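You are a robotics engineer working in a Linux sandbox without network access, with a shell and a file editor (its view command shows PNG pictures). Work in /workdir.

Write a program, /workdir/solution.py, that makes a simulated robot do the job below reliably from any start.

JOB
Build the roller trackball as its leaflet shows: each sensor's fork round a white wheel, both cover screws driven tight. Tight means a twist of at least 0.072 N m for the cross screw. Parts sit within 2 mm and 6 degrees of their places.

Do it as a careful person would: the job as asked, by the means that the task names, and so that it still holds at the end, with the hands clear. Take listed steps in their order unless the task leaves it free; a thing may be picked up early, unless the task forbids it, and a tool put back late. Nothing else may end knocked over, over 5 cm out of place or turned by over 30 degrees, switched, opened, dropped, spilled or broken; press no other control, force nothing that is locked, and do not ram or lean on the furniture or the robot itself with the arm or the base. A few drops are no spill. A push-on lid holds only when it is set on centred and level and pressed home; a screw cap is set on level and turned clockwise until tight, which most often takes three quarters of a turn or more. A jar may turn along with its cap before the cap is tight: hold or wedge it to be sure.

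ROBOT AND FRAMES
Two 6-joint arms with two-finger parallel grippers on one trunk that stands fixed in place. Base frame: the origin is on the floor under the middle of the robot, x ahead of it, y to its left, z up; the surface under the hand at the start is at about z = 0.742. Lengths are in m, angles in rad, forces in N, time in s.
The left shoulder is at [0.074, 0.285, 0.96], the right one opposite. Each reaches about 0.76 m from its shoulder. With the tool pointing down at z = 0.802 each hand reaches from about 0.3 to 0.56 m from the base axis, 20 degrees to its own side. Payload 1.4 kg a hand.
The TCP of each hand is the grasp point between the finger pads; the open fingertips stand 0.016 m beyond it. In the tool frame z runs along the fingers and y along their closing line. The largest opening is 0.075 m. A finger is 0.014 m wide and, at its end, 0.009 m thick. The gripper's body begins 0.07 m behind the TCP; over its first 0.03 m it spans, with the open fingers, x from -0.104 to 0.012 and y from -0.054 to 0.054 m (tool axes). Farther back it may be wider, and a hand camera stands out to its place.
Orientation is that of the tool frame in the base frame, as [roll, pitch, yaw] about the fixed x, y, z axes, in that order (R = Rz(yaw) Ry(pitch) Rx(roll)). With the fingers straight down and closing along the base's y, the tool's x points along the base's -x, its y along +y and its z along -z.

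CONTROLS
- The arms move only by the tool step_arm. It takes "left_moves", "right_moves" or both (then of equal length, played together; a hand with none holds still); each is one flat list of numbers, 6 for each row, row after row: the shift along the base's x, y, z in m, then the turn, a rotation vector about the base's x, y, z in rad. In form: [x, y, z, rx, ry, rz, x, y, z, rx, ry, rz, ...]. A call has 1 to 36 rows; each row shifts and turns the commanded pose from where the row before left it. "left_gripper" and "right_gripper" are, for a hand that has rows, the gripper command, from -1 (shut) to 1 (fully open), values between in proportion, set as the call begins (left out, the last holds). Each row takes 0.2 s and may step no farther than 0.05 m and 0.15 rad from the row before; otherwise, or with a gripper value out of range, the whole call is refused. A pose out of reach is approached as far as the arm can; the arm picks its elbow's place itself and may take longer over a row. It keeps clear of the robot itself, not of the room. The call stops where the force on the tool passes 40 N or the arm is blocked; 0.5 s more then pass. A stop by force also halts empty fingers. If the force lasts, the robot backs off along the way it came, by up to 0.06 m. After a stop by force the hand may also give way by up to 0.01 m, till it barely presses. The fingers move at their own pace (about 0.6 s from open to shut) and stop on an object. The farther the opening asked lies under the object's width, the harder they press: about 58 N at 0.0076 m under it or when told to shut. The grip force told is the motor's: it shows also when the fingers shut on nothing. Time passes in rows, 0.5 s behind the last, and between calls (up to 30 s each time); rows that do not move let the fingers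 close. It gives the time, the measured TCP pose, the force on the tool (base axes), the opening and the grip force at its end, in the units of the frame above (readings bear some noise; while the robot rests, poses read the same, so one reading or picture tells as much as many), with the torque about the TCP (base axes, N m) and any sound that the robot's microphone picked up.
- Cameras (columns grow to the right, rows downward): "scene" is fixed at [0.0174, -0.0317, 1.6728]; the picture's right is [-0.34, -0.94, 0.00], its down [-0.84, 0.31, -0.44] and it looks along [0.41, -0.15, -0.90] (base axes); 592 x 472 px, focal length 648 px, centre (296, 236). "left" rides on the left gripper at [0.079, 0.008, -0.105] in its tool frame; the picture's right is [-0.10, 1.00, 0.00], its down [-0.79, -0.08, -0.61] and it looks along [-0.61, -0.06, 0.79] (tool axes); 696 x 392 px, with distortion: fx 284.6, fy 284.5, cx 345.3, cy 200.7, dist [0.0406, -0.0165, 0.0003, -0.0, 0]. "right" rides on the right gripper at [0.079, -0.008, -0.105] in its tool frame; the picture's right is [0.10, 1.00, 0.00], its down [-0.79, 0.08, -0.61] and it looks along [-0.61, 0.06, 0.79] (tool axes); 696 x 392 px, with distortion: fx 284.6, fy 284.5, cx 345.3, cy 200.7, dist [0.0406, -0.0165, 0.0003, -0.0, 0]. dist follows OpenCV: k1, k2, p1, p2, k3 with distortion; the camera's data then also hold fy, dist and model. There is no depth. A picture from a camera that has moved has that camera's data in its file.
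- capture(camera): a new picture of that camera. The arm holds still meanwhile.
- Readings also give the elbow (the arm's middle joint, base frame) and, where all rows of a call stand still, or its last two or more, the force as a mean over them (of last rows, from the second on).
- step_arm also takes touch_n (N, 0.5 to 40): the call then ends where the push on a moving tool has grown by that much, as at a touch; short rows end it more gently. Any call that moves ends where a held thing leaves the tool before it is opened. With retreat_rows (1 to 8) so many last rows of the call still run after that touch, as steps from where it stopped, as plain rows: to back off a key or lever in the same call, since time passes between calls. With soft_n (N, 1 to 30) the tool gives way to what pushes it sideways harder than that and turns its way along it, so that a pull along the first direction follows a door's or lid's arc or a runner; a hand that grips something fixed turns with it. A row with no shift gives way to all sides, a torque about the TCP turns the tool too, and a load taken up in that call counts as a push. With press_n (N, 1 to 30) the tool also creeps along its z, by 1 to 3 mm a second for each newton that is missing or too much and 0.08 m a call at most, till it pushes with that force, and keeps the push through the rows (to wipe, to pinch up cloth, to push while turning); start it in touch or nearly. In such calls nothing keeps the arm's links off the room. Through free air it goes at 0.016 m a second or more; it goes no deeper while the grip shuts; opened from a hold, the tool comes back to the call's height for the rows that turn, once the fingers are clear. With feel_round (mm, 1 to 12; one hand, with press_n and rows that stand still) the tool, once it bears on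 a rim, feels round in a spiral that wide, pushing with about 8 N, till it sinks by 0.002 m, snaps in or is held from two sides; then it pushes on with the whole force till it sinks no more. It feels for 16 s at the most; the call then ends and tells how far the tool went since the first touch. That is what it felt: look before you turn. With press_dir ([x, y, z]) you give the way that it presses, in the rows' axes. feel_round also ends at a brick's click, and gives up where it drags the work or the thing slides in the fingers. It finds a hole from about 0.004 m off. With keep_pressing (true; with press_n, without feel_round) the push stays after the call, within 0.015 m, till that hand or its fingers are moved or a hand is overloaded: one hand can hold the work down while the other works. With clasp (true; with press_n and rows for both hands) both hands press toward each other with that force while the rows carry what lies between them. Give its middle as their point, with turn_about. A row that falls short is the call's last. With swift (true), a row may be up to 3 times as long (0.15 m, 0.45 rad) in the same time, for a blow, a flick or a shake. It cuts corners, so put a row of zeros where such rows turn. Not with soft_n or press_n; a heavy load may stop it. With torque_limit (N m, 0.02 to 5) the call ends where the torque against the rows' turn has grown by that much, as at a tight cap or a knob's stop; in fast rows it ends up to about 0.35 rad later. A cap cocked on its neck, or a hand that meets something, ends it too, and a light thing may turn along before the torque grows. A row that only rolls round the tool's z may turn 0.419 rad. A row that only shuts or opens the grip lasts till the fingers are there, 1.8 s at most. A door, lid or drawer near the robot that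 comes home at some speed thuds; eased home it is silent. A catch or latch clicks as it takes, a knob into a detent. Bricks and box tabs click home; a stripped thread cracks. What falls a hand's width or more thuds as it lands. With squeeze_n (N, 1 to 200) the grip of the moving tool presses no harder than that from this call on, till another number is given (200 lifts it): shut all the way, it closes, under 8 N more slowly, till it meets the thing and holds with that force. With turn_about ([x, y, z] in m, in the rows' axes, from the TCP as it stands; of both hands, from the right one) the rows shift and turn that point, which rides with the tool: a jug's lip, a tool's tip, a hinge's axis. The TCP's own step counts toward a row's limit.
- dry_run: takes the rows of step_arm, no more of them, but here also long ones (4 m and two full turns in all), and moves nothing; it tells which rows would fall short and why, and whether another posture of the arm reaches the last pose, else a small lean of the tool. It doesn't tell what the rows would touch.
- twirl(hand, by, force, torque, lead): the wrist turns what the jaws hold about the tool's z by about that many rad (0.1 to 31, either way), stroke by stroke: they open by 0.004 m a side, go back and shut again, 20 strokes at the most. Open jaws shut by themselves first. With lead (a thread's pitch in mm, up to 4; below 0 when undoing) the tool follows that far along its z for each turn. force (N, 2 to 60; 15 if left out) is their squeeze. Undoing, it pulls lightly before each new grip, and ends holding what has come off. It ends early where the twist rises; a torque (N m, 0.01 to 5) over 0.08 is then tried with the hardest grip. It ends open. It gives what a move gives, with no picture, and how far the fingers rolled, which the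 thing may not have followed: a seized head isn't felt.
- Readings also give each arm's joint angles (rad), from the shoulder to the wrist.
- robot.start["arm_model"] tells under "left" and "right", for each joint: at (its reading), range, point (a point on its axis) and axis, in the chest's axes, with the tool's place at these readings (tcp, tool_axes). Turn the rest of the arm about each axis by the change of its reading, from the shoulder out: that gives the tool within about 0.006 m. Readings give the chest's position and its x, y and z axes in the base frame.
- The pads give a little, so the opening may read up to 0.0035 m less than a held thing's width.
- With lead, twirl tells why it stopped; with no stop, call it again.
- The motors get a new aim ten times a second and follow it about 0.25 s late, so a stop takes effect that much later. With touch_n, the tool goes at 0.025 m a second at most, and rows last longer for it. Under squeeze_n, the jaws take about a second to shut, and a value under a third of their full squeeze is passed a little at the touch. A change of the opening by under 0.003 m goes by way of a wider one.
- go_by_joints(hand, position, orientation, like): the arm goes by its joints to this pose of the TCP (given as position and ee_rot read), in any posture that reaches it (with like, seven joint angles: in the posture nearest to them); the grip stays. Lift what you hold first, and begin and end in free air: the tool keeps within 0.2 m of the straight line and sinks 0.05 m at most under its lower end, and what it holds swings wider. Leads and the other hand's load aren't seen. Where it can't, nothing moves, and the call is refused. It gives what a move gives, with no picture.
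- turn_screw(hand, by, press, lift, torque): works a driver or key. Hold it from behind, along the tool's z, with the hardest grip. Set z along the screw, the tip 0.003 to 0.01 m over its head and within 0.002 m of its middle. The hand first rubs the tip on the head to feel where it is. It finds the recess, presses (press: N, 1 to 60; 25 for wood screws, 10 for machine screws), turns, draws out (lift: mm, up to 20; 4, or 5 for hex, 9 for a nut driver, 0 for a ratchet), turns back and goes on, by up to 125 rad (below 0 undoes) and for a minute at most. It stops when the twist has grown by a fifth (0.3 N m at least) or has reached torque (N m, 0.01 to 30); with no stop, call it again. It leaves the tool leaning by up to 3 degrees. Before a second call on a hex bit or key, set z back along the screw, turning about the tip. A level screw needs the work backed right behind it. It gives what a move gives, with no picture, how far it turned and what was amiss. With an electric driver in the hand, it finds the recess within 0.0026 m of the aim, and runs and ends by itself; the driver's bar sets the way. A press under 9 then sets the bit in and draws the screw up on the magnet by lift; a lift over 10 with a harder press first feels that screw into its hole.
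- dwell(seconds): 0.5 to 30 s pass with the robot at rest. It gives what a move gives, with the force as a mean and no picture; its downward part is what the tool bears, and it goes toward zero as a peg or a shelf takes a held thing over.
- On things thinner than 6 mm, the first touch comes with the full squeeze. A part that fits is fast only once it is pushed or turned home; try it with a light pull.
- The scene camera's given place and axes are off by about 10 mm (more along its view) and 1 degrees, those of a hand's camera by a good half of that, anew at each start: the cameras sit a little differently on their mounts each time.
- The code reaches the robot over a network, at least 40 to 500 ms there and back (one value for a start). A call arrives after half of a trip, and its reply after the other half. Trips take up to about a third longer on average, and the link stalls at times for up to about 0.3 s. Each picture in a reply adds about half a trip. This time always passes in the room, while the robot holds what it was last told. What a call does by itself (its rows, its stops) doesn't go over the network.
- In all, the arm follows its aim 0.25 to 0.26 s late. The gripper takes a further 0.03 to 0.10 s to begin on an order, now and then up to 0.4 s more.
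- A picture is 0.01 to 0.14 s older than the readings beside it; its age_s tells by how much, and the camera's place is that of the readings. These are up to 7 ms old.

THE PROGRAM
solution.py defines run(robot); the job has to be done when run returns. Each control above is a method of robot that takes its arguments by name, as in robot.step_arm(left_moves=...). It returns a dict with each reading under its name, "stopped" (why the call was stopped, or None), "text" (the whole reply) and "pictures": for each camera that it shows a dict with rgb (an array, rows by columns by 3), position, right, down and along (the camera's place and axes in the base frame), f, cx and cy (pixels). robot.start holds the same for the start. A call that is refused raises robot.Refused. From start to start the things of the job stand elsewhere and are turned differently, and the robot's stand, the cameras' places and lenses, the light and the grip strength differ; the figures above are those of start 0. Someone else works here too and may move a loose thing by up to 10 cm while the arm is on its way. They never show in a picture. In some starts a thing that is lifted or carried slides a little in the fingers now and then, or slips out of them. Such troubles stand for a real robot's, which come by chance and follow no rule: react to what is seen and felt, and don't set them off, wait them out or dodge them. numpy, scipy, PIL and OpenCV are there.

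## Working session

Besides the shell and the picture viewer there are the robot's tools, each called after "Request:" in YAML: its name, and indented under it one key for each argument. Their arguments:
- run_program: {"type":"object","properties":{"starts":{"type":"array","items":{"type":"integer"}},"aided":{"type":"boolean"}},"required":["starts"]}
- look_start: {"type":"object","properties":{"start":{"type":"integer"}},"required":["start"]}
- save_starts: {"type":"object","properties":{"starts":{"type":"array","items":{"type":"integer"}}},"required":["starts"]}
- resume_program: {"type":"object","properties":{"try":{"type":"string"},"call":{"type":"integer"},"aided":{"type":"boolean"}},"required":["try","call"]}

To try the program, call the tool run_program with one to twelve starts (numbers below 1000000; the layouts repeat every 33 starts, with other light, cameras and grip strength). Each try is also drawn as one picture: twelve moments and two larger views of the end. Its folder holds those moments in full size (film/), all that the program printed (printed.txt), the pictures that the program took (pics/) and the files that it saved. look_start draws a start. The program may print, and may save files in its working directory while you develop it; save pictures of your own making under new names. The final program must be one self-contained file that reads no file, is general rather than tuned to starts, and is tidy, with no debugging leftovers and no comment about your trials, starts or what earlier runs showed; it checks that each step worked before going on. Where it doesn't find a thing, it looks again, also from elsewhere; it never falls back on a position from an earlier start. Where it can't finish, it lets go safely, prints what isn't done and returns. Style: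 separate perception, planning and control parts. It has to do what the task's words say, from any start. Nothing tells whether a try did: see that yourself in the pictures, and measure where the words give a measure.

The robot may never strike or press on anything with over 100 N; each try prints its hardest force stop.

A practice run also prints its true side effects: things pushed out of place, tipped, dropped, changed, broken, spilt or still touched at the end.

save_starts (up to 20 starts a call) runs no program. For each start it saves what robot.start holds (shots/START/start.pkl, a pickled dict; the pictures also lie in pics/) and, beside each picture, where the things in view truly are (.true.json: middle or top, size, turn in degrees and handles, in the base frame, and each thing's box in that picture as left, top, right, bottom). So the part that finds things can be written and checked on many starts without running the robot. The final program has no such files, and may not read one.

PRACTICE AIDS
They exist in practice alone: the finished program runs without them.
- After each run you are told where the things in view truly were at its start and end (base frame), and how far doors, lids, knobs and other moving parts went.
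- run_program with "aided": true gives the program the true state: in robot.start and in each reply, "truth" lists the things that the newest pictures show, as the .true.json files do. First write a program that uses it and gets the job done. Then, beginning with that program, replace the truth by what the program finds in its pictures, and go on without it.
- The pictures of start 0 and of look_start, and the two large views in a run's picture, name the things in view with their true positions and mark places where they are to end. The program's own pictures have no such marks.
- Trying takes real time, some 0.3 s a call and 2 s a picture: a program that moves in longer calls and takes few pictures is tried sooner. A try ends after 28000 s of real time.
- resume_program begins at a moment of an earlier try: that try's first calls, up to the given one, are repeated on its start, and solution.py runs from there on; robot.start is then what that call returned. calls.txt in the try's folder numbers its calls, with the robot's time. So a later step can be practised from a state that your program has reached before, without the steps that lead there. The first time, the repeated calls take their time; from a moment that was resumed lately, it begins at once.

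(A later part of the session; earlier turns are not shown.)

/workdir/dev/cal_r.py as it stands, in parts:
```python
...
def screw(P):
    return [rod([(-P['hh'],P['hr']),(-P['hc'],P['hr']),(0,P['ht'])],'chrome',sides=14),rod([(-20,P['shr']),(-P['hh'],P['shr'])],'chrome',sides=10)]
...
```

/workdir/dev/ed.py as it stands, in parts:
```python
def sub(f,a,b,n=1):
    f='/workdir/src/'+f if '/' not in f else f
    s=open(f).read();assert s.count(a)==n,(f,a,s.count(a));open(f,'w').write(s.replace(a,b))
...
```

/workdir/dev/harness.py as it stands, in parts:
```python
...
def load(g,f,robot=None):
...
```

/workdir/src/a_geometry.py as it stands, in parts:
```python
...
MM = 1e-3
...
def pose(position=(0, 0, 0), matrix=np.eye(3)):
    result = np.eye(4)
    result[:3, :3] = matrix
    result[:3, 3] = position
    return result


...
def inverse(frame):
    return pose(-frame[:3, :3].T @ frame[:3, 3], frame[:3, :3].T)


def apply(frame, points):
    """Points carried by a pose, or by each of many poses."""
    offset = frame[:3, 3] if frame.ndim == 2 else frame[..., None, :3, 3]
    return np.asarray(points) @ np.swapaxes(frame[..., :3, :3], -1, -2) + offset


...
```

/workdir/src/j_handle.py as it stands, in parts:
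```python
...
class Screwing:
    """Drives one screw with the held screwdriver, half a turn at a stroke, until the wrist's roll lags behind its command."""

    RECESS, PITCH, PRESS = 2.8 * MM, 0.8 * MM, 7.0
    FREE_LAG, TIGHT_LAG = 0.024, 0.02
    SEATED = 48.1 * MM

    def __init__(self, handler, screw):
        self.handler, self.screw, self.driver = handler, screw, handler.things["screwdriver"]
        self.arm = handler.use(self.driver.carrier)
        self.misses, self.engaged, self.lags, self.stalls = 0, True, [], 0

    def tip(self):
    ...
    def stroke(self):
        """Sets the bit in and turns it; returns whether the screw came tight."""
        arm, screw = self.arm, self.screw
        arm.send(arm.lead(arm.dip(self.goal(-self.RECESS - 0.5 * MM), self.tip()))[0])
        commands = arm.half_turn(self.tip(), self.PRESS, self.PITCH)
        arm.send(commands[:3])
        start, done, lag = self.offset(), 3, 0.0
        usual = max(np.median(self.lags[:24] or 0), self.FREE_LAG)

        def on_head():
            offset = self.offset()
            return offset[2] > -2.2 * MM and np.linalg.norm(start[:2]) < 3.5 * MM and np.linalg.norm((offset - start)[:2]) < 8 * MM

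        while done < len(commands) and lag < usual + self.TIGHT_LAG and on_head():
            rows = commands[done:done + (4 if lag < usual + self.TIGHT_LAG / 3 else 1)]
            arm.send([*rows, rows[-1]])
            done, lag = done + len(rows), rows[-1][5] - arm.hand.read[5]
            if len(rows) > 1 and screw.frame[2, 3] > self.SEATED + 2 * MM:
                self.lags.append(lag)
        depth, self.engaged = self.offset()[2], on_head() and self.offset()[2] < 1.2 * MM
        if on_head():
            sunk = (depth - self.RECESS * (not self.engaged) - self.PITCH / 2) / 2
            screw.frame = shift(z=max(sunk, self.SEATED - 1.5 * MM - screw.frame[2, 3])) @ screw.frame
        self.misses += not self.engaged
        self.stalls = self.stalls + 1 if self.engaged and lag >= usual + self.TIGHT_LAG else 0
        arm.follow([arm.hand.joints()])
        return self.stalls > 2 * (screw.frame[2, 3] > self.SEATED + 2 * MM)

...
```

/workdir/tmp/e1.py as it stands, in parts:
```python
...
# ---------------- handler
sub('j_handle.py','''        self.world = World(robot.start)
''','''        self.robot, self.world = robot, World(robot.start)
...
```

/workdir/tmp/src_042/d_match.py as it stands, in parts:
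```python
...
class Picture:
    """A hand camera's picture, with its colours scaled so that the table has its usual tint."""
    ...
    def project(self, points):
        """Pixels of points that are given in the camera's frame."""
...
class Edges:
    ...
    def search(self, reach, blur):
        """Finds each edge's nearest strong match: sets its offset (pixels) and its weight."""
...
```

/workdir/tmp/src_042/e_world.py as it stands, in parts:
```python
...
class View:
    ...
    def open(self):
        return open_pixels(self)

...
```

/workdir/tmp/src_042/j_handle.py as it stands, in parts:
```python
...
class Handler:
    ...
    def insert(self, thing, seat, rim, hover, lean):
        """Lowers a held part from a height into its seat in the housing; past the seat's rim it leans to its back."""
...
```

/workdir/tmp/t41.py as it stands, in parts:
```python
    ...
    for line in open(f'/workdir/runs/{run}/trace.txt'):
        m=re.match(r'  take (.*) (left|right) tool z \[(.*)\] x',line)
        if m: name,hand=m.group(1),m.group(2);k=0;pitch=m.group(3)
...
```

```bash
cd /workdir && cat dev/build.sh dev/trailer.py dev/harness.py dev/ed.py dev/showfit.py dev/lib.py
```

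```text
#!/bin/bash
# usage: dev/build.sh 'dict(resume=...,stop=...)'   (no argument: dev build from the start)
cd /workdir; cat src/[a-y]_*.py dev/trailer.py > solution.py; echo "_DEV = ${1:-dict()}" >> solution.py; python -m py_compile solution.py && python -m pyflakes solution.py 2>/dev/null | grep -v "import" | head


# ---- development only ----
import sys as _sys
_sys.path.insert(0, "/workdir/dev")
import harness as _harness
def run(robot):
    _harness.run(globals(), robot, **_DEV)
"""Dev wrapper: logs replies and fits, checkpoints each step, resumes from a checkpoint."""
import sys,pickle,time,traceback,io,numpy as np,os,cv2
def dump(g,obj,f):
    shapes={id(v):k for k,v in g.items() if isinstance(v,g['Shape'])}
    class P(pickle.Pickler):
        def persistent_id(s,o):
            if isinstance(o,g['Shape']) and id(o) in shapes: return 'g:'+shapes[id(o)]
            if isinstance(o,type) and g.get(o.__name__) is o and o.__module__==g['Shape'].__module__: return 'g:'+o.__name__
            if isinstance(o,Tap): return 'robot'
            if isinstance(o,(g['View'],g['Picture'])): return 'none'
    P(f,protocol=4).dump(obj)
def load(g,f,robot=None):
    class U(pickle.Unpickler):
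        def persistent_load(s,k): return robot if k=='robot' else None if k=='none' else g[k[2:]]
    job=U(f).load()
    if hasattr(job,'survey'):
        st=pickle.load(open('/workdir/shots/0/start.pkl','rb'))
        for n,h in job.world.hands.items(): h.first_picture=g['Picture'](st['pictures'][n])
    if hasattr(job,'survey') and not hasattr(job,'surveys'):   # a checkpoint from before run 038
        job.surveys=1;S=job.survey;C=g['CHART']
        S.wall=C.places((0,np.median(S.bare[slice(*C.cells([(0.3,0),(0.5,0)])[0])].argmax(1))))[1]
        if 'driver' in job.things: job.things['screwdriver']=job.things.pop('driver');job.things['screwdriver'].name='screwdriver'
        for t in job.things.values():
            t.lost=getattr(t,'lost',False)
            if t.carrier is job.things.get('housing'): t.seat=t.frame
    if hasattr(job,'survey'): job.robot=robot;job.planner.barred=getattr(job.planner,'barred',[])
    return job
class Tap:
    def __init__(s,robot,calls=0): s.robot=robot;s.start=robot.start;s.Refused=robot.Refused;s.calls=calls;s.log=[];s.pics=0;s.t=0;s.t0=time.time();s.limit=3200
    def __getattr__(s,n):
        def f(**k):
            if time.time()-s.t0>s.limit: raise RuntimeError('dev time limit')
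            r=getattr(s.robot,n)(**k);s.calls+=1;s.t=r.get('time',s.t)
            kept=r
            if n=='capture':
                s.pics+=1;os.makedirs('cap',exist_ok=True);kept=dict(r,pictures={})
                for cam,p in r['pictures'].items():
                    f=os.path.abspath(f'cap/{s.calls}.png');cv2.imwrite(f,p['rgb'][...,::-1]);kept['pictures'][cam]=dict(p,rgb=f'cap/{s.calls}.png')
            s.log.append((s.calls,n,k,kept))
            if n=='dry_run':
                if 'fall short' in r['text']: say(f"  #{s.calls} DRY "+r['text'][:r['text'].find('row')]+r['text'][r['text'].find('('):][:70])
            elif any('out of reach' in x for x in r): say(f"#{s.calls} SHORT",[r[x] for x in r if 'out of reach' in x])
            elif n not in('capture','step_arm') or r.get('stopped'): say(f"#{s.calls} {n}: {r.get('stopped')} "+str({a:b for a,b in r.items() if not a.startswith(('left_','right_','chest')) and a not in('text','pictures','stopped','truth')})[:500])
            return r
        return f
OUT=[]
def say(*a): OUT.append(' '.join(map(str,a)));open('trace.txt','a').write(OUT[-1]+'\n')
def watch(g,tap,fits):
    np.set_printoptions(precision=1,suppress=True,linewidth=200);MM=1e-3;DEG=np.pi/180
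    def six(v): return '['+' '.join(f'{x:.1f}' for x in v/np.array([MM]*3+[DEG]*3))+']'
    g['six']=six;g['say']=say
    shown=[]
    def pr(*a):
        say(f'!! #{tap.calls}',*a);shown.append(1);len(shown)<7 and print(f'#{tap.calls}',' '.join(map(str,a))[:130])
        if sys.exc_info()[0]: say('   in '+' > '.join(f.name for f in traceback.extract_tb(sys.exc_info()[2])[1:] if f.name not in('f','<lambda>')))
    g['print']=pr
    W=g['World'];A=g['Arm'];H=g['Handler']
    def wrap(C,n,after,before=None):
        o=getattr(C,n);o=getattr(o,'orig',o)
        def f(*a,**k):
            b=before(*a,**k) if before else None
            try: r=o(*a,**k)
            except Exception:
                if n in('check_held','check_seats'): after(None,b,*a,**k)
                raise
            after(r,b,*a,**k);return r
        f.orig=o;setattr(C,n,f)
    last={};recent=[]
    def m(r,b,s,view,thing,spread,start=None):
        recent.append(r);back=g['inverse'](view.camera());last.update(fit=r,guess=back@thing.where(),bodies=s.bodies(view,thing),up=back[:3,2],spread=spread)
    wrap(W,'match',m)
    def note(kind):
        def f(r,b,s,view,thing,*a,**k):
            F=last['fit'];c=getattr(view,'call',0)
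            say(f"  #{c} {kind} {thing.name} {'ok' if r else 'FAIL'} {F.share:.2f} n{F.count:.0f} {six(g['step_of'](g['inverse'](last['guess'])@F.frame))}")
            keep(view,thing,F.frame)
        return f
    def keep(view,thing,frame):
            fits.append(dict(call=getattr(view,'call',0),name=thing.name,shape=thing.shape,frame=frame,guess=last['guess'],spread=last['spread'],up=last['up'],bodies=[(x if x.materials[0]!='finger' else ('jaws',float(np.abs(x.pieces[0][0][:,1]).min()*2+.1)),y) for x,y in last['bodies']],gain=view.hand.gain,hand=view.hand.name))
    def side(r,b,s,view,thing):
        d=g['step_of'](g['inverse'](b[1])@g['inverse'](s.things['housing'].where())@thing.where())
        say(f"  #{view.call} SIDE {thing.name} {'ok' if r else 'FAIL'} in tool {six(g['step_of'](b[2]@thing.frame@g['inverse'](b[0])@g['inverse'](b[2])))} vs housing {six(d)}")
    wrap(W,'cross_check',side,lambda s,view,thing:(thing.frame,g['inverse'](s.things['housing'].where())@thing.where(),g['spot'](0,0,-11)))
    def seats(r,b,s,arms,parts):
        n=2*len(arms)*len(parts);say('  seats '+' '.join(p.name for p in parts)+': '+' | '.join(f'{x.share:.2f} n{x.count:.0f}' for x in recent[-n:]))
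    wrap(H,'check_seats',seats)
    wrap(W,'observe',note('obs'));wrap(W,'inspect',note('ins'))
    def held(r,b,s,view,thing,*a,**k):
        d=g['step_of'](b[1]@thing.frame@g['inverse'](b[0])@g['inverse'](b[1]));say(f"  #{view.call} held {thing.name} "+' | '.join(f'{x.share:.2f} n{x.count:.0f}' for x in (recent[-2:] if thing.shape is not g['SCREW'] else [max(recent[-21:],key=lambda f:f.count)]))+(f' -> {six(d)}' if np.abs(d).max()>1e-9 else ''));keep(view,thing,g['inverse'](view.camera())@thing.where())
    wrap(H,'check_held',held,lambda s,view,thing,*a,**k:(thing.frame,g['spot'](0,0,-11)))
    wrap(A,'view',lambda r,b,s:setattr(r,'call',tap.calls))
    def fo(r,b,s,path,push=0.,opening=None):
        e=g['gap_between'](s.chain.tool_at(path[-1]),s.hand.where());say(f"  #{tap.calls} {s.name[0]} move{len(path)}{' push' if push else ''} err {six(e)} at {s.hand.where()[:3,3]/MM}")
    wrap(A,'follow',fo)
    wrap(A,'set_jaws',lambda r,b,s,o,**k:say(f"  #{tap.calls} jaws {o} -> {s.hand.opening/MM:.1f} {tap.log[-1][3].get(s.name+'_finger_force')}N"))
    def rel(s,arm,thing,carrier): 
        if carrier is not None: say(f"  release {thing.name} at {six(g['step_of'](g['inverse'](carrier.where())@thing.where()))}")
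    wrap(H,'release',lambda *a,**k:0,rel)
    wrap(H,'take',lambda *a,**k:0,lambda s,hand,thing,grip,*a,**k:say(f"  take {thing.name} {hand.name} tool z {(thing.where()@grip.frame)[:3,2].round(2).tolist()} x {(thing.where()@grip.frame)[:3,0].round(2).tolist()}"))
    S=g['Screwing']
    def st(r,b,s):
        L=[x for x in tap.log if x[0]>b[0]];T=[t for t in L[-1][3].get('truth',[]) if 'screw' in t['name'] and 'driver' not in t['name']]
        say(f"  #{tap.calls} STROKE {r} aimed {b[1]/MM} "+' '.join(sent[b[2]:])+f" head {s.screw.frame[:3,3]/MM} open {s.arm.hand.opening/MM:.1f} "+str([(t['centre'][2],t['yaw']) for t in T]))
        cur.clear()
    sent=[];cur=[]
    wrap(S,'stroke',st,lambda s:(cur.append(s),(tap.calls,s.offset(),len(sent)))[1])
    wrap(A,'send',lambda r,b,s,c,**k:sent.append(f"{(c[-1][5]-s.hand.read[5])*1e3:.0f}"+str(cur[0].offset()/MM).replace('  ',' ')) if cur else 0)
    wrap(g['Survey'],'identify',lambda r,b,s,view,shape,place,*a:say(f'  #{view.call} identify {place/MM} {r.share:.2f} n{r.count:.0f}'))
def run(g,robot,resume=None,stop=99,extra=None,skip=()):
    t0=time.time();fits=[];first=0;i=-1;name=''
    if resume:
        calls=int(os.path.basename(resume).split('_')[2][:-4]);first=int(os.path.basename(resume).split('_')[1])
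        tap=Tap(robot,calls);job=load(g,open(resume,'rb'),tap);job.survey.views=[]
    else: tap=Tap(robot);job=g['Job'](tap)
    watch(g,tap,fits)
    try:
        for i,(name,step) in enumerate(job.steps()):
            if i<first or i in skip: continue
            with open(f'ck_{i}_{tap.calls}.pkl','wb') as f: dump(g,job,f)
            if i>=stop: break
            say(f'== {i} {name} (call {tap.calls}, t {tap.t:.0f}, real {time.time()-t0:.0f})')
            if not job.attempt(name,step):
                with open('stuck.pkl','wb') as f: dump(g,job,f)
                job.give_up();raise RuntimeError('gave up')
        else:
            with open(f'ck_{max(i+1,first)}_{tap.calls}.pkl','wb') as f: dump(g,job,f)
        if extra: exec(open(extra).read(),dict(g,job=job,tap=tap))
        print(f'reached the end: {tap.calls} calls, {tap.pics} pictures, t {tap.t:.0f}, real {time.time()-t0:.0f}')
    except Exception as e:
        say(traceback.format_exc());print('FAILED in',i,name,repr(e)[:200],'call',tap.calls)
    finally:
        with open('end.pkl','wb') as f: dump(g,job,f)
        with open('fits.pkl','wb') as f: dump(g,fits,f)
        pickle.dump(([{k:v for k,v in tap.start.items()}],tap.log),open('log.pkl','wb'))
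def sub(f,a,b,n=1):
    f='/workdir/src/'+f if '/' not in f else f
    s=open(f).read();assert s.count(a)==n,(f,a,s.count(a));open(f,'w').write(s.replace(a,b))
def between(f,a,b,new):
    f='/workdir/src/'+f if '/' not in f else f
    s=open(f).read();i=s.index(a);j=s.index(b,i) if b else len(s);open(f,'w').write(s[:i]+new+s[j:])
def app(f,new): open('/workdir/src/'+f if '/' not in f else f,'a').write(new)
"""usage: showfit.py run name call,call,... [scale]: draws fits of a run"""
import sys;sys.path.insert(0,'/workdir/dev')
from lib import *
import harness
def loadrun(run):
    g=globals();F=harness.load(g,open(f'/workdir/runs/{run}/fits.pkl','rb'));S,L=pickle.load(open(f'/workdir/runs/{run}/log.pkl','rb'))
    P={c:r['pictures'] for c,n,k,r in L if n=='capture'}
    def pic(f):
        d=dict(P[f['call']][f['hand']]);d['rgb']=cv2.imread(f'/workdir/runs/{run}/'+d['rgb'])[...,::-1] if isinstance(d['rgb'],str) else cv2.imdecode(d['rgb'],1);return Picture(d,f['gain'])
    def bodies(f): return [(jaws(round(x[1]*2)/2) if isinstance(x,tuple) else x,y) for x,y in f['bodies']]
    return F,pic,bodies,L
def show(run,sel,scale=5,out='/workdir/tmp/v.png',pad=14,cols=4,plain=False):
    F,pic,bodies,L=loadrun(run);ims=[]
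    for name,c in sel:
        for f in F:
            if f['call']==c and f['name'].startswith(name):
                p=pic(f);px=p.project(apply(f['frame'],f['shape'].corners));roi=[*np.maximum(px.min(0)-pad,0).astype(int),*(px.max(0)+pad).astype(int)]
                s=min(scale,420/max(roi[2]-roi[0],roi[3]-roi[1]))
                for n in ((0,1) if plain else (1,)):
                    im=draw(p,[(f['shape'],f['frame'],f['up'])]+bodies(f),s,roi,show=n) if n else cv2.resize((255*np.clip(p.rgb[roi[1]:roi[3],roi[0]:roi[2],::-1],0,1)**.7).astype(np.uint8),None,fx=s,fy=s,interpolation=cv2.INTER_CUBIC)
                    cv2.putText(im,f'#{c}',(2,14),0,.5,(0,255,255),1);ims.append(im)
                break
    h=max(i.shape[0] for i in ims);w=max(i.shape[1] for i in ims);cols=min(cols,len(ims));rows=-(-len(ims)//cols);M=np.zeros((rows*h,cols*w,3),np.uint8)
    for k,i in enumerate(ims): M[k//cols*h:k//cols*h+i.shape[0],k%cols*w:k%cols*w+i.shape[1]]=i
    cv2.imwrite(out,M)
if __name__=='__main__':
    show(sys.argv[1],[(sys.argv[2],int(c)) for c in sys.argv[3].split(',')],plain=len(sys.argv)>4)
import sys,glob,pickle,json,os
sys.path.insert(0,'/workdir/tmp')
from mont import mont
for _f in sorted(glob.glob('/workdir/src/[a-y]_*.py')): exec(compile(open(_f).read(),_f,'exec'))
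np.set_printoptions(precision=2,suppress=True,linewidth=200)
def shot(s): return pickle.load(open(f'/workdir/shots/{s}/start.pkl','rb'))
def truths(s):
    T={}
    for c in ('scene','left','right'):
        for t in json.load(open(f'/workdir/shots/{s}/pics/000_{c}.true.json'))['things']: T[(t['name'],tuple(t['centre']))]=t
    return list(T.values())
def rpose(r,h): return pose(r[h+'_position'],Rotation.from_euler('xyz',r[h+'_ee_rot']).as_matrix())
def draw(pic,items,scale=3,roi=None,gamma=0.7,show=None):
    im=(255*np.clip(pic.rgb[:,:,::-1],0,1)**gamma).astype(np.uint8)
    E=[Edges(pic,s,f,[(a,b) for a,b,*_ in items if b is not f],u[0] if u else f[:3,2]) for s,f,*u in items[:show]]
    if roi is None:
        px=E[0].pixels;roi=[*np.maximum(px.min(0)-8,0).astype(int),*(px.max(0)+8).astype(int)]
    im=cv2.resize(im[roi[1]:roi[3],roi[0]:roi[2]],None,fx=scale,fy=scale,interpolation=cv2.INTER_CUBIC)
    for e in E:
        if len(e.index)==0: continue
        e.search(1.5,0)
        for p,w,o in zip(e.pixels,e.weights,e.offsets):
            c=(0,0,255) if w>0.4 and abs(o)<0.8 else (255,0,255)
            cv2.circle(im,tuple(np.rint(((p-roi[:2]+0.5)*scale-0.5)*16).astype(int)),(8 if scale<2 else 16) if scale<5 else 24,c,-1,cv2.LINE_AA,4)
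    return im
```

```bash
cd /workdir && ls runs/043_start105 runs/043_start116 runs/027_start4 | tr '\n' ' ' && dev/build.sh 'dict(resume="/workdir/runs/027_start4/ck_8_94.pkl")'
```

```text
runs/027_start4: calls.txt ck_7_48.pkl ck_8_94.pkl ck_9_121.pkl end.pkl film.png fits.pkl log.pkl printed.txt solution.py trace.txt  runs/043_start105: calls.txt cap ck_0_0.pkl ck_1_73.pkl ck_2_93.pkl ck_3_152.pkl ck_4_184.pkl ck_5_455.pkl ck_6_491.pkl ck_7_523.pkl ck_8_600.pkl end.pkl film film.png fits.pkl log.pkl pics printed.txt solution.py trace.txt  runs/043_start116: calls.txt cap ck_0_0.pkl ck_1_40.pkl ck_2_57.pkl ck_3_123.pkl ck_4_158.pkl ck_5_222.pkl ck_6_292.pkl ck_7_320.pkl ck_8_378.pkl end.pkl film film.png fits.pkl log.pkl pics printed.txt solution.py trace.txt 
```

Request:
resume_program:
  try: "027_start4"
  call: 94
  aided: true

```text
start 4: the program ran to its end; ended at 1137 s after 462 calls; force stops 0; side effects: none; picture: runs/044_start4/film.png
truly, at the start (base frame, m): trackball housing middle [0.375, -0.088, 0.762], turned 4.0 degrees; encoder roller middle [0.512, 0.114, 0.76], turned -86.0 degrees; encoder roller middle [0.515, 0.063, 0.76], turned -86.0 degrees; brass idler roller middle [0.513, 0.012, 0.76], turned -86.0 degrees; optical fork sensor middle [0.269, -0.303, 0.756], turned 30.0 degrees; optical fork sensor middle [0.515, -0.226, 0.756], turned 1.0 degrees; red ball middle [0.554, -0.054, 0.775], turned 94.0 degrees; trackball cover middle [0.381, -0.235, 0.757], turned -92.0 degrees; cross screw middle [0.488, -0.037, 0.758], turned 94.0 degrees; cross screw middle [0.491, -0.078, 0.758], turned 94.0 degrees; red plug middle [0.303, 0.181, 0.748], turned -90.0 degrees; green plug middle [0.258, 0.181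, 0.748], turned -90.0 degrees; blue plug middle [0.348, 0.181, 0.748], turned -90.0 degrees; white trackball middle [0.311, -0.368, 0.76], turned 123.0 degrees; yellow plug middle [0.393, 0.181, 0.748], turned -90.0 degrees; yellow parts tray middle [0.311, -0.368, 0.75], turned 123.0 degrees
truly, at the end (base frame, m): trackball housing middle [0.374, -0.089, 0.762], turned 3.0 degrees; encoder roller middle [0.512, 0.114, 0.76], turned -86.0 degrees; encoder roller middle [0.515, 0.063, 0.76], turned -86.0 degrees; brass idler roller middle [0.513, 0.012, 0.76], turned -86.0 degrees; optical fork sensor middle [0.269, -0.303, 0.756], turned 30.0 degrees; optical fork sensor middle [0.515, -0.226, 0.756], turned 1.0 degrees; red ball middle [0.554, -0.054, 0.775], turned 94.0 degrees; trackball cover middle [0.374, -0.089, 0.779], turned 3.0 degrees; cross screw middle [0.417, -0.128, 0.78], turned -39.0 degrees; cross screw middle [0.331, -0.05, 0.78], turned 150.0 degrees; white trackball middle [0.311, -0.368, 0.76], turned 123.0 degrees; yellow parts tray middle [0.311, -0.368, 0.75], turned 123.0 degrees; green plug middle [0.258, 0.181, 0.748], turned -90.0 degrees; red plug middle [0.303, 0.181, 0.748], turned -90.0 degrees; blue plug middle [0.348, 0.181, 0.748], turned -90.0 degrees; yellow plug middle [0.393, 0.181, 0.748], turned -90.0 degrees
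reached the end: 556 calls, 48 pictures, t 1137, real 1189
```

```bash
cd /workdir && grep -E "STROKE|!!|==|FAIL" runs/044_start4/trace.txt | cut -c1-330
```

```text
== 8 drive the screws tight (call 94, t 0, real 0)
  #145 STROKE False aimed [1.9 1.2 7.1] -1[-0.5 -0.8 0.6] -3[-0.4 -1.6 -0.6] 23[ 1.2 -1.3 0.8] 21[ 1.4 -1.1 -0.3] 22[ 2.2 -1.4 -0.3] 25[ 2.4 -2.2 -1.2] 20[ 2. -2.8 -1.2] 22[ 1.3 -3.1 -1.3] -8[ 1.6 -1.9 0.7] head [ 41.  -41.   52.1] open 28.7 [(0.784, -146.0), (0.785, -174.0)]
  #163 STROKE False aimed [2.6 0.2 8.1] -2[-0.3 -0.8 1.4] -4[-0.2 -1.3 -0.6] 25[ 0.6 -0.9 0.2] 23[ 1.2 -0.4 0.2] 19[ 1.9 -0.6 0.1] 20[ 2.1 -2. -0.6] 24[ 2. -2.3 -0.7] 20[ 1. -3.1 -0.8] -8[ 2. -2.6 0.9] head [ 41.  -41.   51.5] open 28.7 [(0.784, 37.0), (0.785, -174.0)]
  #181 STROKE False aimed [2.8 0.6 9. ] -5[-0.4 -1.2 0.7] -5[-0.5 -1. -0.5] 21[ 0.4 -0.6 0.3] 18[ 1.3 -0.2 0.2] 23[ 2.3 -0.9 0.2] 24[ 2.5 -1.7 -0.6] 27[ 2.7 -2.8 -0.6] 23[ 1.8 -3.4 -0.7] -13[ 2.2 -2.7 0.9] head [ 41. -41.  51.] open 28.7 [(0.784, -142.0), (0.785, -174.0)]
  #195 STROKE False aimed [2.6 1.9 9.7] -2[-1.1 -0.  0.6] -5[-0.7 -0.3 -0.3] 20[ 0.6 -0.5 0.3] 24[ 1.6 -0.3 0.4] 22[ 2.5 -0.8 0.3] 19[ 2.6 -1.4 -0.2] 24[ 2.4 -2.1 -0.4] 19[ 1.3 -3.2 -0.7] -7[ 2. -2.6 1.1] head [ 41.  -41.   50.5] open 28.7 [(0.783, 40.0), (0.785, -174.0)]
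  #210 STROKE False aimed [3.  1.  8.5] -3[-0.  0.1 2.2] -5[-1.2 0.3 -0.2] 18[ 0.6 -0.  0.9] 23[ 1.6 -0.3 0.8] 23[ 2.6 -0.5 0.7] 18[ 2.2 -1.2 -0.1] 18[ 2.3 -2. -0.2] 13[ 1.2 -2.6 -0.6] -10[ 2.1 -1.8 1.4] head [ 41. -41.  50.] open 28.7 [(0.783, -139.0), (0.785, -174.0)]
  #227 STROKE False aimed [ 4.5  1.1 13.7] -4[-0.1 -1.2 1.9] -5[-0.8 -0.6 -0.2] 17[ 1.2 -0.5 0.7] 22[ 1.8 -0.7 0.4] 22[ 2.9 -1.1 0.4] 22[ 2.8 -2.2 0.1] 21[ 2.4 -2.9 0. ] 19[ 1.6 -3.9 -0.3] -10[ 2.5 -3.4 1.1] head [ 41.  -41.   49.6] open 28.7 [(0.782, 40.0), (0.785, -174.0)]
  #240 STROKE False aimed [2.  1.3 7.8] -3[-0.9 0.  0.7] -5[-0.8 -0.3 -0.3] 19[0.9 0. 0.6] 22[1.9 0. 0.6] 20[ 2.9 -0.8 0.5] 20[ 3.2 -1.9 -0.3] 24[ 2.8 -3.1 -0.3] 22[ 1.6 -4. -0.4] -13[ 2.4 -3.2 1.2] head [ 41.  -41.   49.2] open 28.7 [(0.782, -140.0), (0.785, -174.0)]
  #253 STROKE False aimed [ 3.6  2.2 12.3] -3[-0.4 -0.4 0.5] -5[-1. -0.3 -0.1] 18[ 0.9 -0.2 0.5] 17[ 2.1 -0.1 0.4] 23[ 3.1 -0.9 0.4] 21[ 3.3 -2. -0.2] 20[ 3. -3.1 -0.2] 19[ 1.6 -3.6 -0.3] -9[ 1.9 -3.2 1.1] head [ 41.  -41.   48.8] open 28.7 [(0.782, 40.0), (0.785, -174.0)]
  #272 STROKE False aimed [2.6 0.8 8.3] -4[ 0.1 -0.7 2.2] -6[-0.5 -0.2 -0.2] 17[ 1. -0.  0.5] 24[ 2.5 -0.4 0.7] 21[ 3.2 -1.  0.6] 23[ 3.1 -1.8 -0.1] 25[ 2.8 -2.6 -0.2] 25[ 2.1 -4. -0.3] -10[ 2.3 -4.1 1.3] head [ 41.  -41.   48.5] open 28.7 [(0.781, -141.0), (0.785, -174.0)]
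  #286 STROKE False aimed [3.  1.6 9.3] -4[-0.1 0.2 2. ] -4[-1.2 0.4 -0.1] 19[1.2 0.5 0.7] 17[2.3 0.8 0.6] 21[ 3.2 -0.2 0.6] 19[ 3.3 -1.3 -0.3] 24[ 3. -3.1 -0.3] 25[ 1.7 -4. -0.4] -9[ 2.5 -3.7 1.1] head [ 41.  -41.   48.1] open 28.7 [(0.781, 39.0), (0.785, -174.0)]
  #300 STROKE False aimed [2.3 0.9 8. ] -4[-0.4 0.  1.5] -5[-0.6 -0.1 -0.2] 22[0.8 0.5 0.6] 23[ 2.7 -0.  0.5] 23[ 3.5 -0.5 0.5] 23[ 3.3 -1.8 -0.3] 23[ 3.4 -3.3 -0.2] 21[ 1.8 -3.8 -0.5] -10[ 2.6 -4.3 1.2] head [ 41.  -41.   47.6] open 28.7 [(0.78, -141.0), (0.785, -174.0)]
  #314 STROKE False aimed [2.5 1.5 8.4] -4[-0.8 -0.2 1.6] -4[-0.8 0.2 -0.1] 21[1.3 0.4 0.6] 18[2.3 0.6 0.6] 20[3.5 0.4 0.5] 21[ 3.8 -1.8 -0.2] 23[ 3. -3.1 -0.1] 20[ 2. -4.3 -0.2] -10[ 2.2 -4.1 1.3] head [ 41.  -41.   47.3] open 28.7 [(0.78, 39.0), (0.785, -174.0)]
  #327 STROKE True aimed [2.2 1.6 8.1] -4[-0.8 0.3 1.4] -5[-1.2 0.2 -0.4] 19[1. 0.4 0.6] 35[2.6 0.5 0.6] 35[3.3 0.2 0.6] 41[3.8 0.1 0.6] 53[ 3.9 -0.1 0.6] -3[ 4.1 -0.  1. ] head [ 41.  -41.   47.4] open 28.7 [(0.78, -39.0), (0.785, -174.0)]
  #349 STROKE False aimed [0.4 0.  3.4] -5[ 0. -0.7 0.6] -3[ 0.3 -0.8 -0.1] 15[ 0.6 -1.2 0.4] 21[ 0.6 -1.6 -0.4] 19[ 0.8 -1.6 -0.6] 18[ 0.5 -2.1 -1. ] 23[-0.2 -1.5 -1.3] 20[-0.7 -1.8 -1.4] -9[-0.2 -1.1 0.6] head [-41.   41.   52.1] open 28.7 [(0.78, -40.0), (0.784, 48.0)]
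  #362 STROKE False aimed [2.2 1.6 7.5] -4[ 0. -0.6 0.3] -3[-0.3 -1. -0.7] 19[ 0.9 -1.  0.3] 19[ 1. -1.3 -0.2] 21[ 0.9 -1.6 -0.2] 22[ 0.8 -2.3 -0.8] 24[ 0.6 -2. -0.7] 16[-0.4 -2.3 -0.9] -9[-0.1 -1.3 0.9] head [-41.   41.   51.5] open 28.7 [(0.78, -40.0), (0.784, -130.0)]
  #375 STROKE False aimed [2.3 1.5 7.9] -3[ 0.3 -0.8 0.9] -4[-0.5 -1.4 -0.5] 20[ 0.8 -0.9 0.3] 20[ 0.7 -1.2 0.1] 23[ 0.8 -1.6 -0. ] 23[ 0.9 -2.1 -0.5] 21[ 0.8 -2.2 -0.7] 22[-0.3 -2.6 -0.7] -8[ 0.5 -1.9 0.9] head [-41.   41.   50.9] open 28.7 [(0.78, -40.0), (0.784, 54.0)]
  #390 STROKE False aimed [2.  2.3 7.5] -2[ 0. -0.5 0.6] -2[-0.4 -0.7 -0.3] 20[ 1. -1.1 0.3] 23[ 1.2 -1.1 0.2] 21[ 1.3 -1.2 0. ] 26[ 1.1 -1.9 -0.2] 21[ 0.5 -2.3 -0.4] 21[-0.3 -2.4 -0.5] -8[ 0.1 -1.6 0.8] head [-41.   41.   50.5] open 28.7 [(0.78, -40.0), (0.783, -124.0)]
  #404 STROKE False aimed [2.  2.2 7.8] 3[ 0.1 -0.4 0.6] 1[-0.4 -0.7 -0.2] 20[ 0.7 -0.9 0.5] 23[ 1.4 -1.1 0.4] 24[ 1.4 -1.6 0.2] 18[ 1.1 -1.8 -0.2] 18[ 0.9 -2.1 -0.4] 23[ 0.5 -2.6 -0.5] -5[ 0.3 -1.7 0.9] head [-41.  41.  50.] open 28.7 [(0.78, -40.0), (0.783, 56.0)]
  #420 STROKE False aimed [2.8 1.6 8.9] -1[-0.3 0.2 1.7] 0[-1.4 0.2 0. ] 20[0. 0. 0.4] 22[ 0.5 -0.3 0.3] 27[ 1.1 -1.  0.4] 22[ 0.9 -1.4 -0.1] 23[ 0.3 -1.6 -0.5] 15[-0.5 -2.1 -0.3] -4[-0.4 -1.  1. ] head [-41.   41.   49.7] open 28.7 [(0.78, -40.0), (0.782, -125.0)]
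  #435 STROKE False aimed [2.2 2.3 8.5] -2[-1.  0.8 1.5] 1[-1.6 0.2 -0.4] 21[ 0.4 -0.1 0.3] 21[ 0.7 -0.  0.3] 20[ 0.7 -0.3 0.2] 27[ 1.2 -1.2 -0.1] 24[ 0.6 -1.6 -0.2] 17[-0.6 -1.9 -0.4] -8[ 0. -1.4 1. ] head [-41.   41.   49.3] open 28.7 [(0.78, -40.0), (0.782, 55.0)]
  #449 STROKE False aimed [2.7 1.5 8.7] -4[-0.6 0.4 1.9] -2[-2.  0.5 -0.1] 18[0.2 0.1 0.3] 23[0.5 0.4 0.3] 23[1.1 0. 0.2] 23[ 0.7 -1.2 -0.1] 21[ 0.5 -1.8 -0.2] 20[-0.1 -2.8 -0.3] -5[ 0.5 -1.4 0.7] head [-41.   41.   48.9] open 28.7 [(0.78, -40.0), (0.782, -125.0)]
  #462 STROKE False aimed [-0.4  0.2  1.5] -3[-1.1 1.1 0.8] -1[-1.8 0.8 0.3] 23[-0.1 0.7 0.6] 22[0.4 0.4 0.9] 21[ 0.9 -0.1 0.7] 23[ 0.8 -0.7 0.2] 19[ 0.3 -1.5 0. ] 21[-0.2 -2.1 0.1] -8[-0. -1.4 0.9] head [-41.   41.   48.8] open 28.7 [(0.78, -40.0), (0.782, -133.0)]
  #477 STROKE False aimed [2.6 1.6 9.3] -5[ 0.8 -0.6 3.3] -2[-0.1 -0.5 2.8] 21[ 0.8 -1.6 3.4] 23[ 0.3 -2.  3.5] 21[-0.4 -2.2 3.5] 27[-0.8 -2.8 2.8] 25[-1.5 -2.1 2.6] 16[-2.1 -1.3 2.6] -6[-1.8 -0.  4. ] head [-41.   41.   48.4] open 28.7 [(0.78, -40.0), (0.781, 49.0)]
  #490 STROKE False aimed [1.4 2.3 8.5] -3[-1.  0.7 2.5] 0[-2.2 1.  0. ] 16[-0.4 1.2 0.6] 22[0.6 0.8 0.4] 18[0.8 0.4 0.3] 24[ 0.9 -0.3 -0.1] 17[ 0.6 -1.2 -0.2] 20[-0.3 -2.2 -0.1] -7[ 0.5 -1.5 0.9] head [-41.   41.   48.2] open 28.7 [(0.78, -40.0), (0.781, -131.0)]
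  #504 STROKE False aimed [0.5 0.8 4.5] -2[-1.2 1.  2.1] 0[-2.3 0.9 -0.3] 19[-0.7 1.3 0.5] 24[0.6 1.1 0.3] 21[0.8 0.7 0.5] 21[ 1.2 -0.2 -0.4] 20[ 0.7 -1.5 -0.6] 16[-0.3 -2.3 -0.4] -6[ 0.6 -1.5 0.8] head [-41.   41.   47.8] open 28.7 [(0.78, -40.0), (0.78, 50.0)]
  #518 STROKE False aimed [0.6 2.7 6.7] -3[-2.2 1.6 0.4] 1[-2.8 1.1 -0.5] 21[-0.6 1.6 0.4] 22[0.5 1.3 0.4] 23[0.9 1. 0.3] 26[ 1.5 -0.9 -0.3] 24[ 1. -1.5 -0.4] 23[-0.1 -2.1 -0.7] -8[ 0.6 -1.8 1. ] head [-41.   41.   47.2] open 28.7 [(0.78, -39.0), (0.78, -129.0)]
  #528 STROKE True aimed [0.8 2.8 8.1] -1[-1.3 1.2 1.7] -1[-2.1 1. -0.2] 22[-0.7 1.1 0.5] 26[0.7 1.4 0.5] 53[1.7 0.8 0.8] -3[2.1 0.7 0.8] head [-41.   41.   47.4] open 28.7 [(0.78, -39.0), (0.78, 150.0)]
== 9 put the screwdriver back (call 529, t 1079, real 1117)
== 10 take the hands clear (call 554, t 1131, real 1184)
```

```bash
cd /workdir
python - <<'E'
import pickle
S,L=pickle.load(open('runs/044_start4/log.pkl','rb'))
ks=set()
for c,n,k,r in L: ks|=set(r)
print(ks)
for c,n,k,r in L:
    if c in range(320,329) or c in range(524,530): print(c,r.get('right_moment'),r.get('right_force'),r.get('sound'),[ (t['yaw']) for t in r.get('truth',[]) if t['name']=='cross screw'])
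print([t for t in L[-1][3].get('truth',[]) if t['name']=='cross screw'])
E
grep -h identify runs/043_start*/trace.txt | wc -l; for r in runs/043_start*; do echo $r $(grep identify $r/trace.txt | awk '{printf "%s:%s ", $1, $(NF-1)}'); done
```

```text
{'pictures', 'left_finger_force', 'right_position', 'left_moment', 'right_force', 'chest position', 'right_joint angles', 'chest axes', 'right_finger_force', 'taken', 'text', 'right_elbow', 'stopped', 'left_ee_rot', 'left_joint angles', 'left_position', 'every row is in reach', "left joints allow a turn about the tool's z of", 'left_force', 'right_ee_rot', 'left_mean force', 'right_width', 'right_moment', 'time', 'left_elbow', 'truth', 'left_width', 'right_mean force', "right joints allow a turn about the tool's z of"}
320 [0.02, 0.0, 0.03] [-2.4, -0.9, -0.2] None [39.0, -174.0]
321 [-0.03, 0.04, 0.04] [-1.6, -1.3, 6.5] None [39.0, -174.0]
322 [-0.06, 0.02, 0.03] [3.9, 0.8, 5.8] None [9.0, -174.0]
323 [-0.06, 0.02, 0.14] [3.0, 0.3, 6.4] None [-17.0, -174.0]
324 [-0.05, -0.02, 0.19] [3.4, 0.6, 6.1] None [-25.0, -174.0]
325 [-0.05, -0.01, 0.25] [1.9, 0.6, 3.9] None [-32.0, -174.0]
326 [-0.09, -0.04, 0.34] [1.8, 1.1, 5.8] None [-38.0, -174.0]
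327 [-0.02, 0.02, 0.11] [-0.2, -0.9, -1.8] None [-39.0, -174.0]
328 [-0.03, -0.03, 0.01] [0.1, -0.2, -1.7] None [-40.0, -175.0]
524 [-0.03, -0.07, 0.03] [-1.0, -1.5, 5.6] None [-39.0, -129.0]
525 [0.03, -0.04, 0.03] [1.1, 0.3, 3.5] None [-39.0, -158.0]
526 [-0.01, 0.02, 0.09] [2.6, 2.6, 6.1] None [-39.0, 178.0]
527 [-0.08, 0.01, 0.37] [1.4, 1.3, 6.5] None [-39.0, 150.0]
528 [-0.01, 0.03, 0.03] [0.2, 0.6, -0.1] None [-39.0, 150.0]
529 [0.01, -0.12, 0.0] [-0.4, -0.2, -5.0] None [-40.0, 149.0]
[{'name': 'cross screw', 'centre': [0.417, -0.128, 0.78], 'size': [0.009, 0.009, 0.02], 'yaw': -39.0, 'tilt': 0, 'foot_top_z': [0.77, 0.79]}, {'name': 'cross screw', 'centre': [0.331, -0.05, 0.78], 'size': [0.009, 0.009, 0.02], 'yaw': 150.0, 'tilt': 0, 'foot_top_z': [0.77, 0.79]}]
71
runs/043_start100 #36:0.91 #39:0.92 #42:0.86
runs/043_start105 #67:1.35 #70:0.72 #73:1.11 #346:0.85
runs/043_start108 #36:1.07 #39:0.90 #42:0.94
runs/043_start110 #36:1.10 #39:1.07 #42:0.03 #47:0.38 #83:1.00
runs/043_start115 #36:0.79 #41:1.18 #46:0.19 #51:0.33 #56:0.00 #90:0.17 #95:0.42 #98:0.60
runs/043_start116 #34:1.28 #37:1.06 #40:1.04
runs/043_start118 #36:1.05 #39:0.67 #42:0.60 #241:0.60 #278:0.65 #332:0.65 #371:0.68 #423:0.30 #488:0.01 #522:0.35 #525:0.33 #530:0.44 #535:0.21 #571:0.00
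runs/043_start120 #36:1.07 #42:0.94 #48:0.99
runs/043_start121 #36:1.06 #39:0.86 #42:1.07
runs/043_start123 #36:0.97 #39:0.96 #42:0.72 #203:0.60 #248:0.30 #253:0.23 #289:0.35 #292:0.05 #297:0.56 #367:0.31 #372:0.00 #377:0.00 #380:0.11 #383:0.00 #419:0.28 #424:0.21 #460:0.44 #465:0.65
runs/043_start124 #36:1.22 #39:0.88 #42:1.05 #480:0.96
runs/043_start128 #36:1.18 #39:1.08 #42:0.98
```

```bash
cd /workdir && cp -r src tmp/src_044 && python - <<'E'
import sys;sys.path.insert(0,'dev')
from ed import *
sub('j_handle.py',"FREE_LAG, TIGHT_LAG = 0.024, 0.02","FREE_LAG, TIGHT_LAG = 0.024, 0.016")
sub('j_handle.py',"""        usual = max(np.median(self.lags[:24] or 0), self.FREE_LAG)
""","""        usual, early = max(np.median(self.lags[:24] or 0), self.FREE_LAG), screw.frame[2, 3] > self.SEATED + 2 * MM
""")
sub('j_handle.py',"(4 if lag < usual + self.TIGHT_LAG / 3 else 1)]","(1 if lag > usual + self.TIGHT_LAG / 3 else 4 if early else 2)]")
sub('j_handle.py',"if len(rows) > 1 and screw.frame[2, 3] > self.SEATED + 2 * MM:","if len(rows) > 1 and early:")
sub('j_handle.py',"return self.stalls > 2 * (screw.frame[2, 3] > self.SEATED + 2 * MM)","return self.stalls > 2 * early")
E
cat tmp/pics.py; cat tmp/tru.py; python - <<'E'
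import pickle,re,cv2,numpy as np,sys
sys.path.insert(0,'/workdir/dev')
from lib import *
ims=[]
for run,calls in [('124',[39,42,480]),('118',[39,42,241,278]),('105',[70,73]),('115',[46,90,95,98]),('123',[42,203,297,465]),('110',[47])]:
    S,L=pickle.load(open(f'/workdir/runs/043_start{run}/log.pkl','rb'))
    for c,n,k,r in L:
        if c in calls and n=='capture':
            d=list(r['pictures'].values())[0];im=cv2.imread(f'/workdir/runs/043_start{run}/'+d['rgb'])
            tr=[l for l in open(f'/workdir/runs/043_start{run}/trace.txt') if f'#{c} identify' in l][0]
            pl=np.array([float(x) for x in re.search(r'\[(.*)\]',tr).group(1).split()])*MM
            cam=pose(d['position'],np.array([d['right'],d['down'],d['along']]).T)
            px=Picture(dict(d,rgb=im)).project(apply(inverse(cam),pl)).astype(int)
            im=cv2.copyMakeBorder(im,60,60,60,60,0)[px[1]:px[1]+120,px[0]:px[0]+120]
            im=cv2.resize((255*(im/255)**.7).astype(np.uint8),None,fx=2.2,fy=2.2,interpolation=cv2.INTER_CUBIC);cv2.putText(im,f'{run}#{c}',(2,14),0,.5,(0,255,255),1);ims.append(im)
while len(ims)%6: ims.append(ims[0]*0)
cv2.imwrite('/workdir/tmp/v.png',np.vstack([np.hstack(ims[i:i+6]) for i in range(0,len(ims),6)]))
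E
```

```text
import sys,pickle,cv2,numpy as np
run=sys.argv[1];cs=[int(c) for c in sys.argv[2].split(',')];sc=float(sys.argv[3]) if len(sys.argv)>3 else 1
roi=[int(v) for v in sys.argv[4].split(',')] if len(sys.argv)>4 else None
S,L=pickle.load(open(f'/workdir/runs/{run}/log.pkl','rb'));ims=[]
for c,n,k,r in L:
    if c in cs and n=='capture':
        for p in r['pictures'].values():
            im=cv2.imread(f'/workdir/runs/{run}/'+p['rgb']) if isinstance(p['rgb'],str) else cv2.imdecode(p['rgb'],1)[...,::-1]
            if roi: im=im[roi[1]:roi[3],roi[0]:roi[2]]
            im=cv2.resize((255*(im/255.)**.75).astype(np.uint8),None,fx=sc,fy=sc,interpolation=cv2.INTER_CUBIC);cv2.putText(im,f'#{c}',(2,14),0,.5,(0,255,255),1);ims.append(im)
h=max(i.shape[0] for i in ims);w=max(i.shape[1] for i in ims);cols=max(1,min(len(ims),1500//w));rows=-(-len(ims)//cols);M=np.zeros((rows*h,cols*w,3),np.uint8)
for k,i in enumerate(ims): M[k//cols*h:k//cols*h+i.shape[0],k%cols*w:k%cols*w+i.shape[1]]=i
cv2.imwrite('/workdir/tmp/v.png',M)
import sys,pickle
# run name-part calls
S,L=pickle.load(open(f'/workdir/runs/{sys.argv[1]}/log.pkl','rb'));cs=[int(c) for c in sys.argv[3].split(',')]
for c,n,k,r in L:
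    if c in cs:
        print(c,[{a:b for a,b in t.items() if a not in('name','box','boxes','pictures')} for t in r.get('truth',[]) if sys.argv[2] in t['name']])Traceback (most recent call last):
  File "<stdin>", line 15, in <module>
cv2.error: OpenCV(4.12.0) /io/opencv/modules/imgproc/src/resize.cpp:4208: error: (-215:Assertion failed) !ssize.empty() in function 'resize'
```

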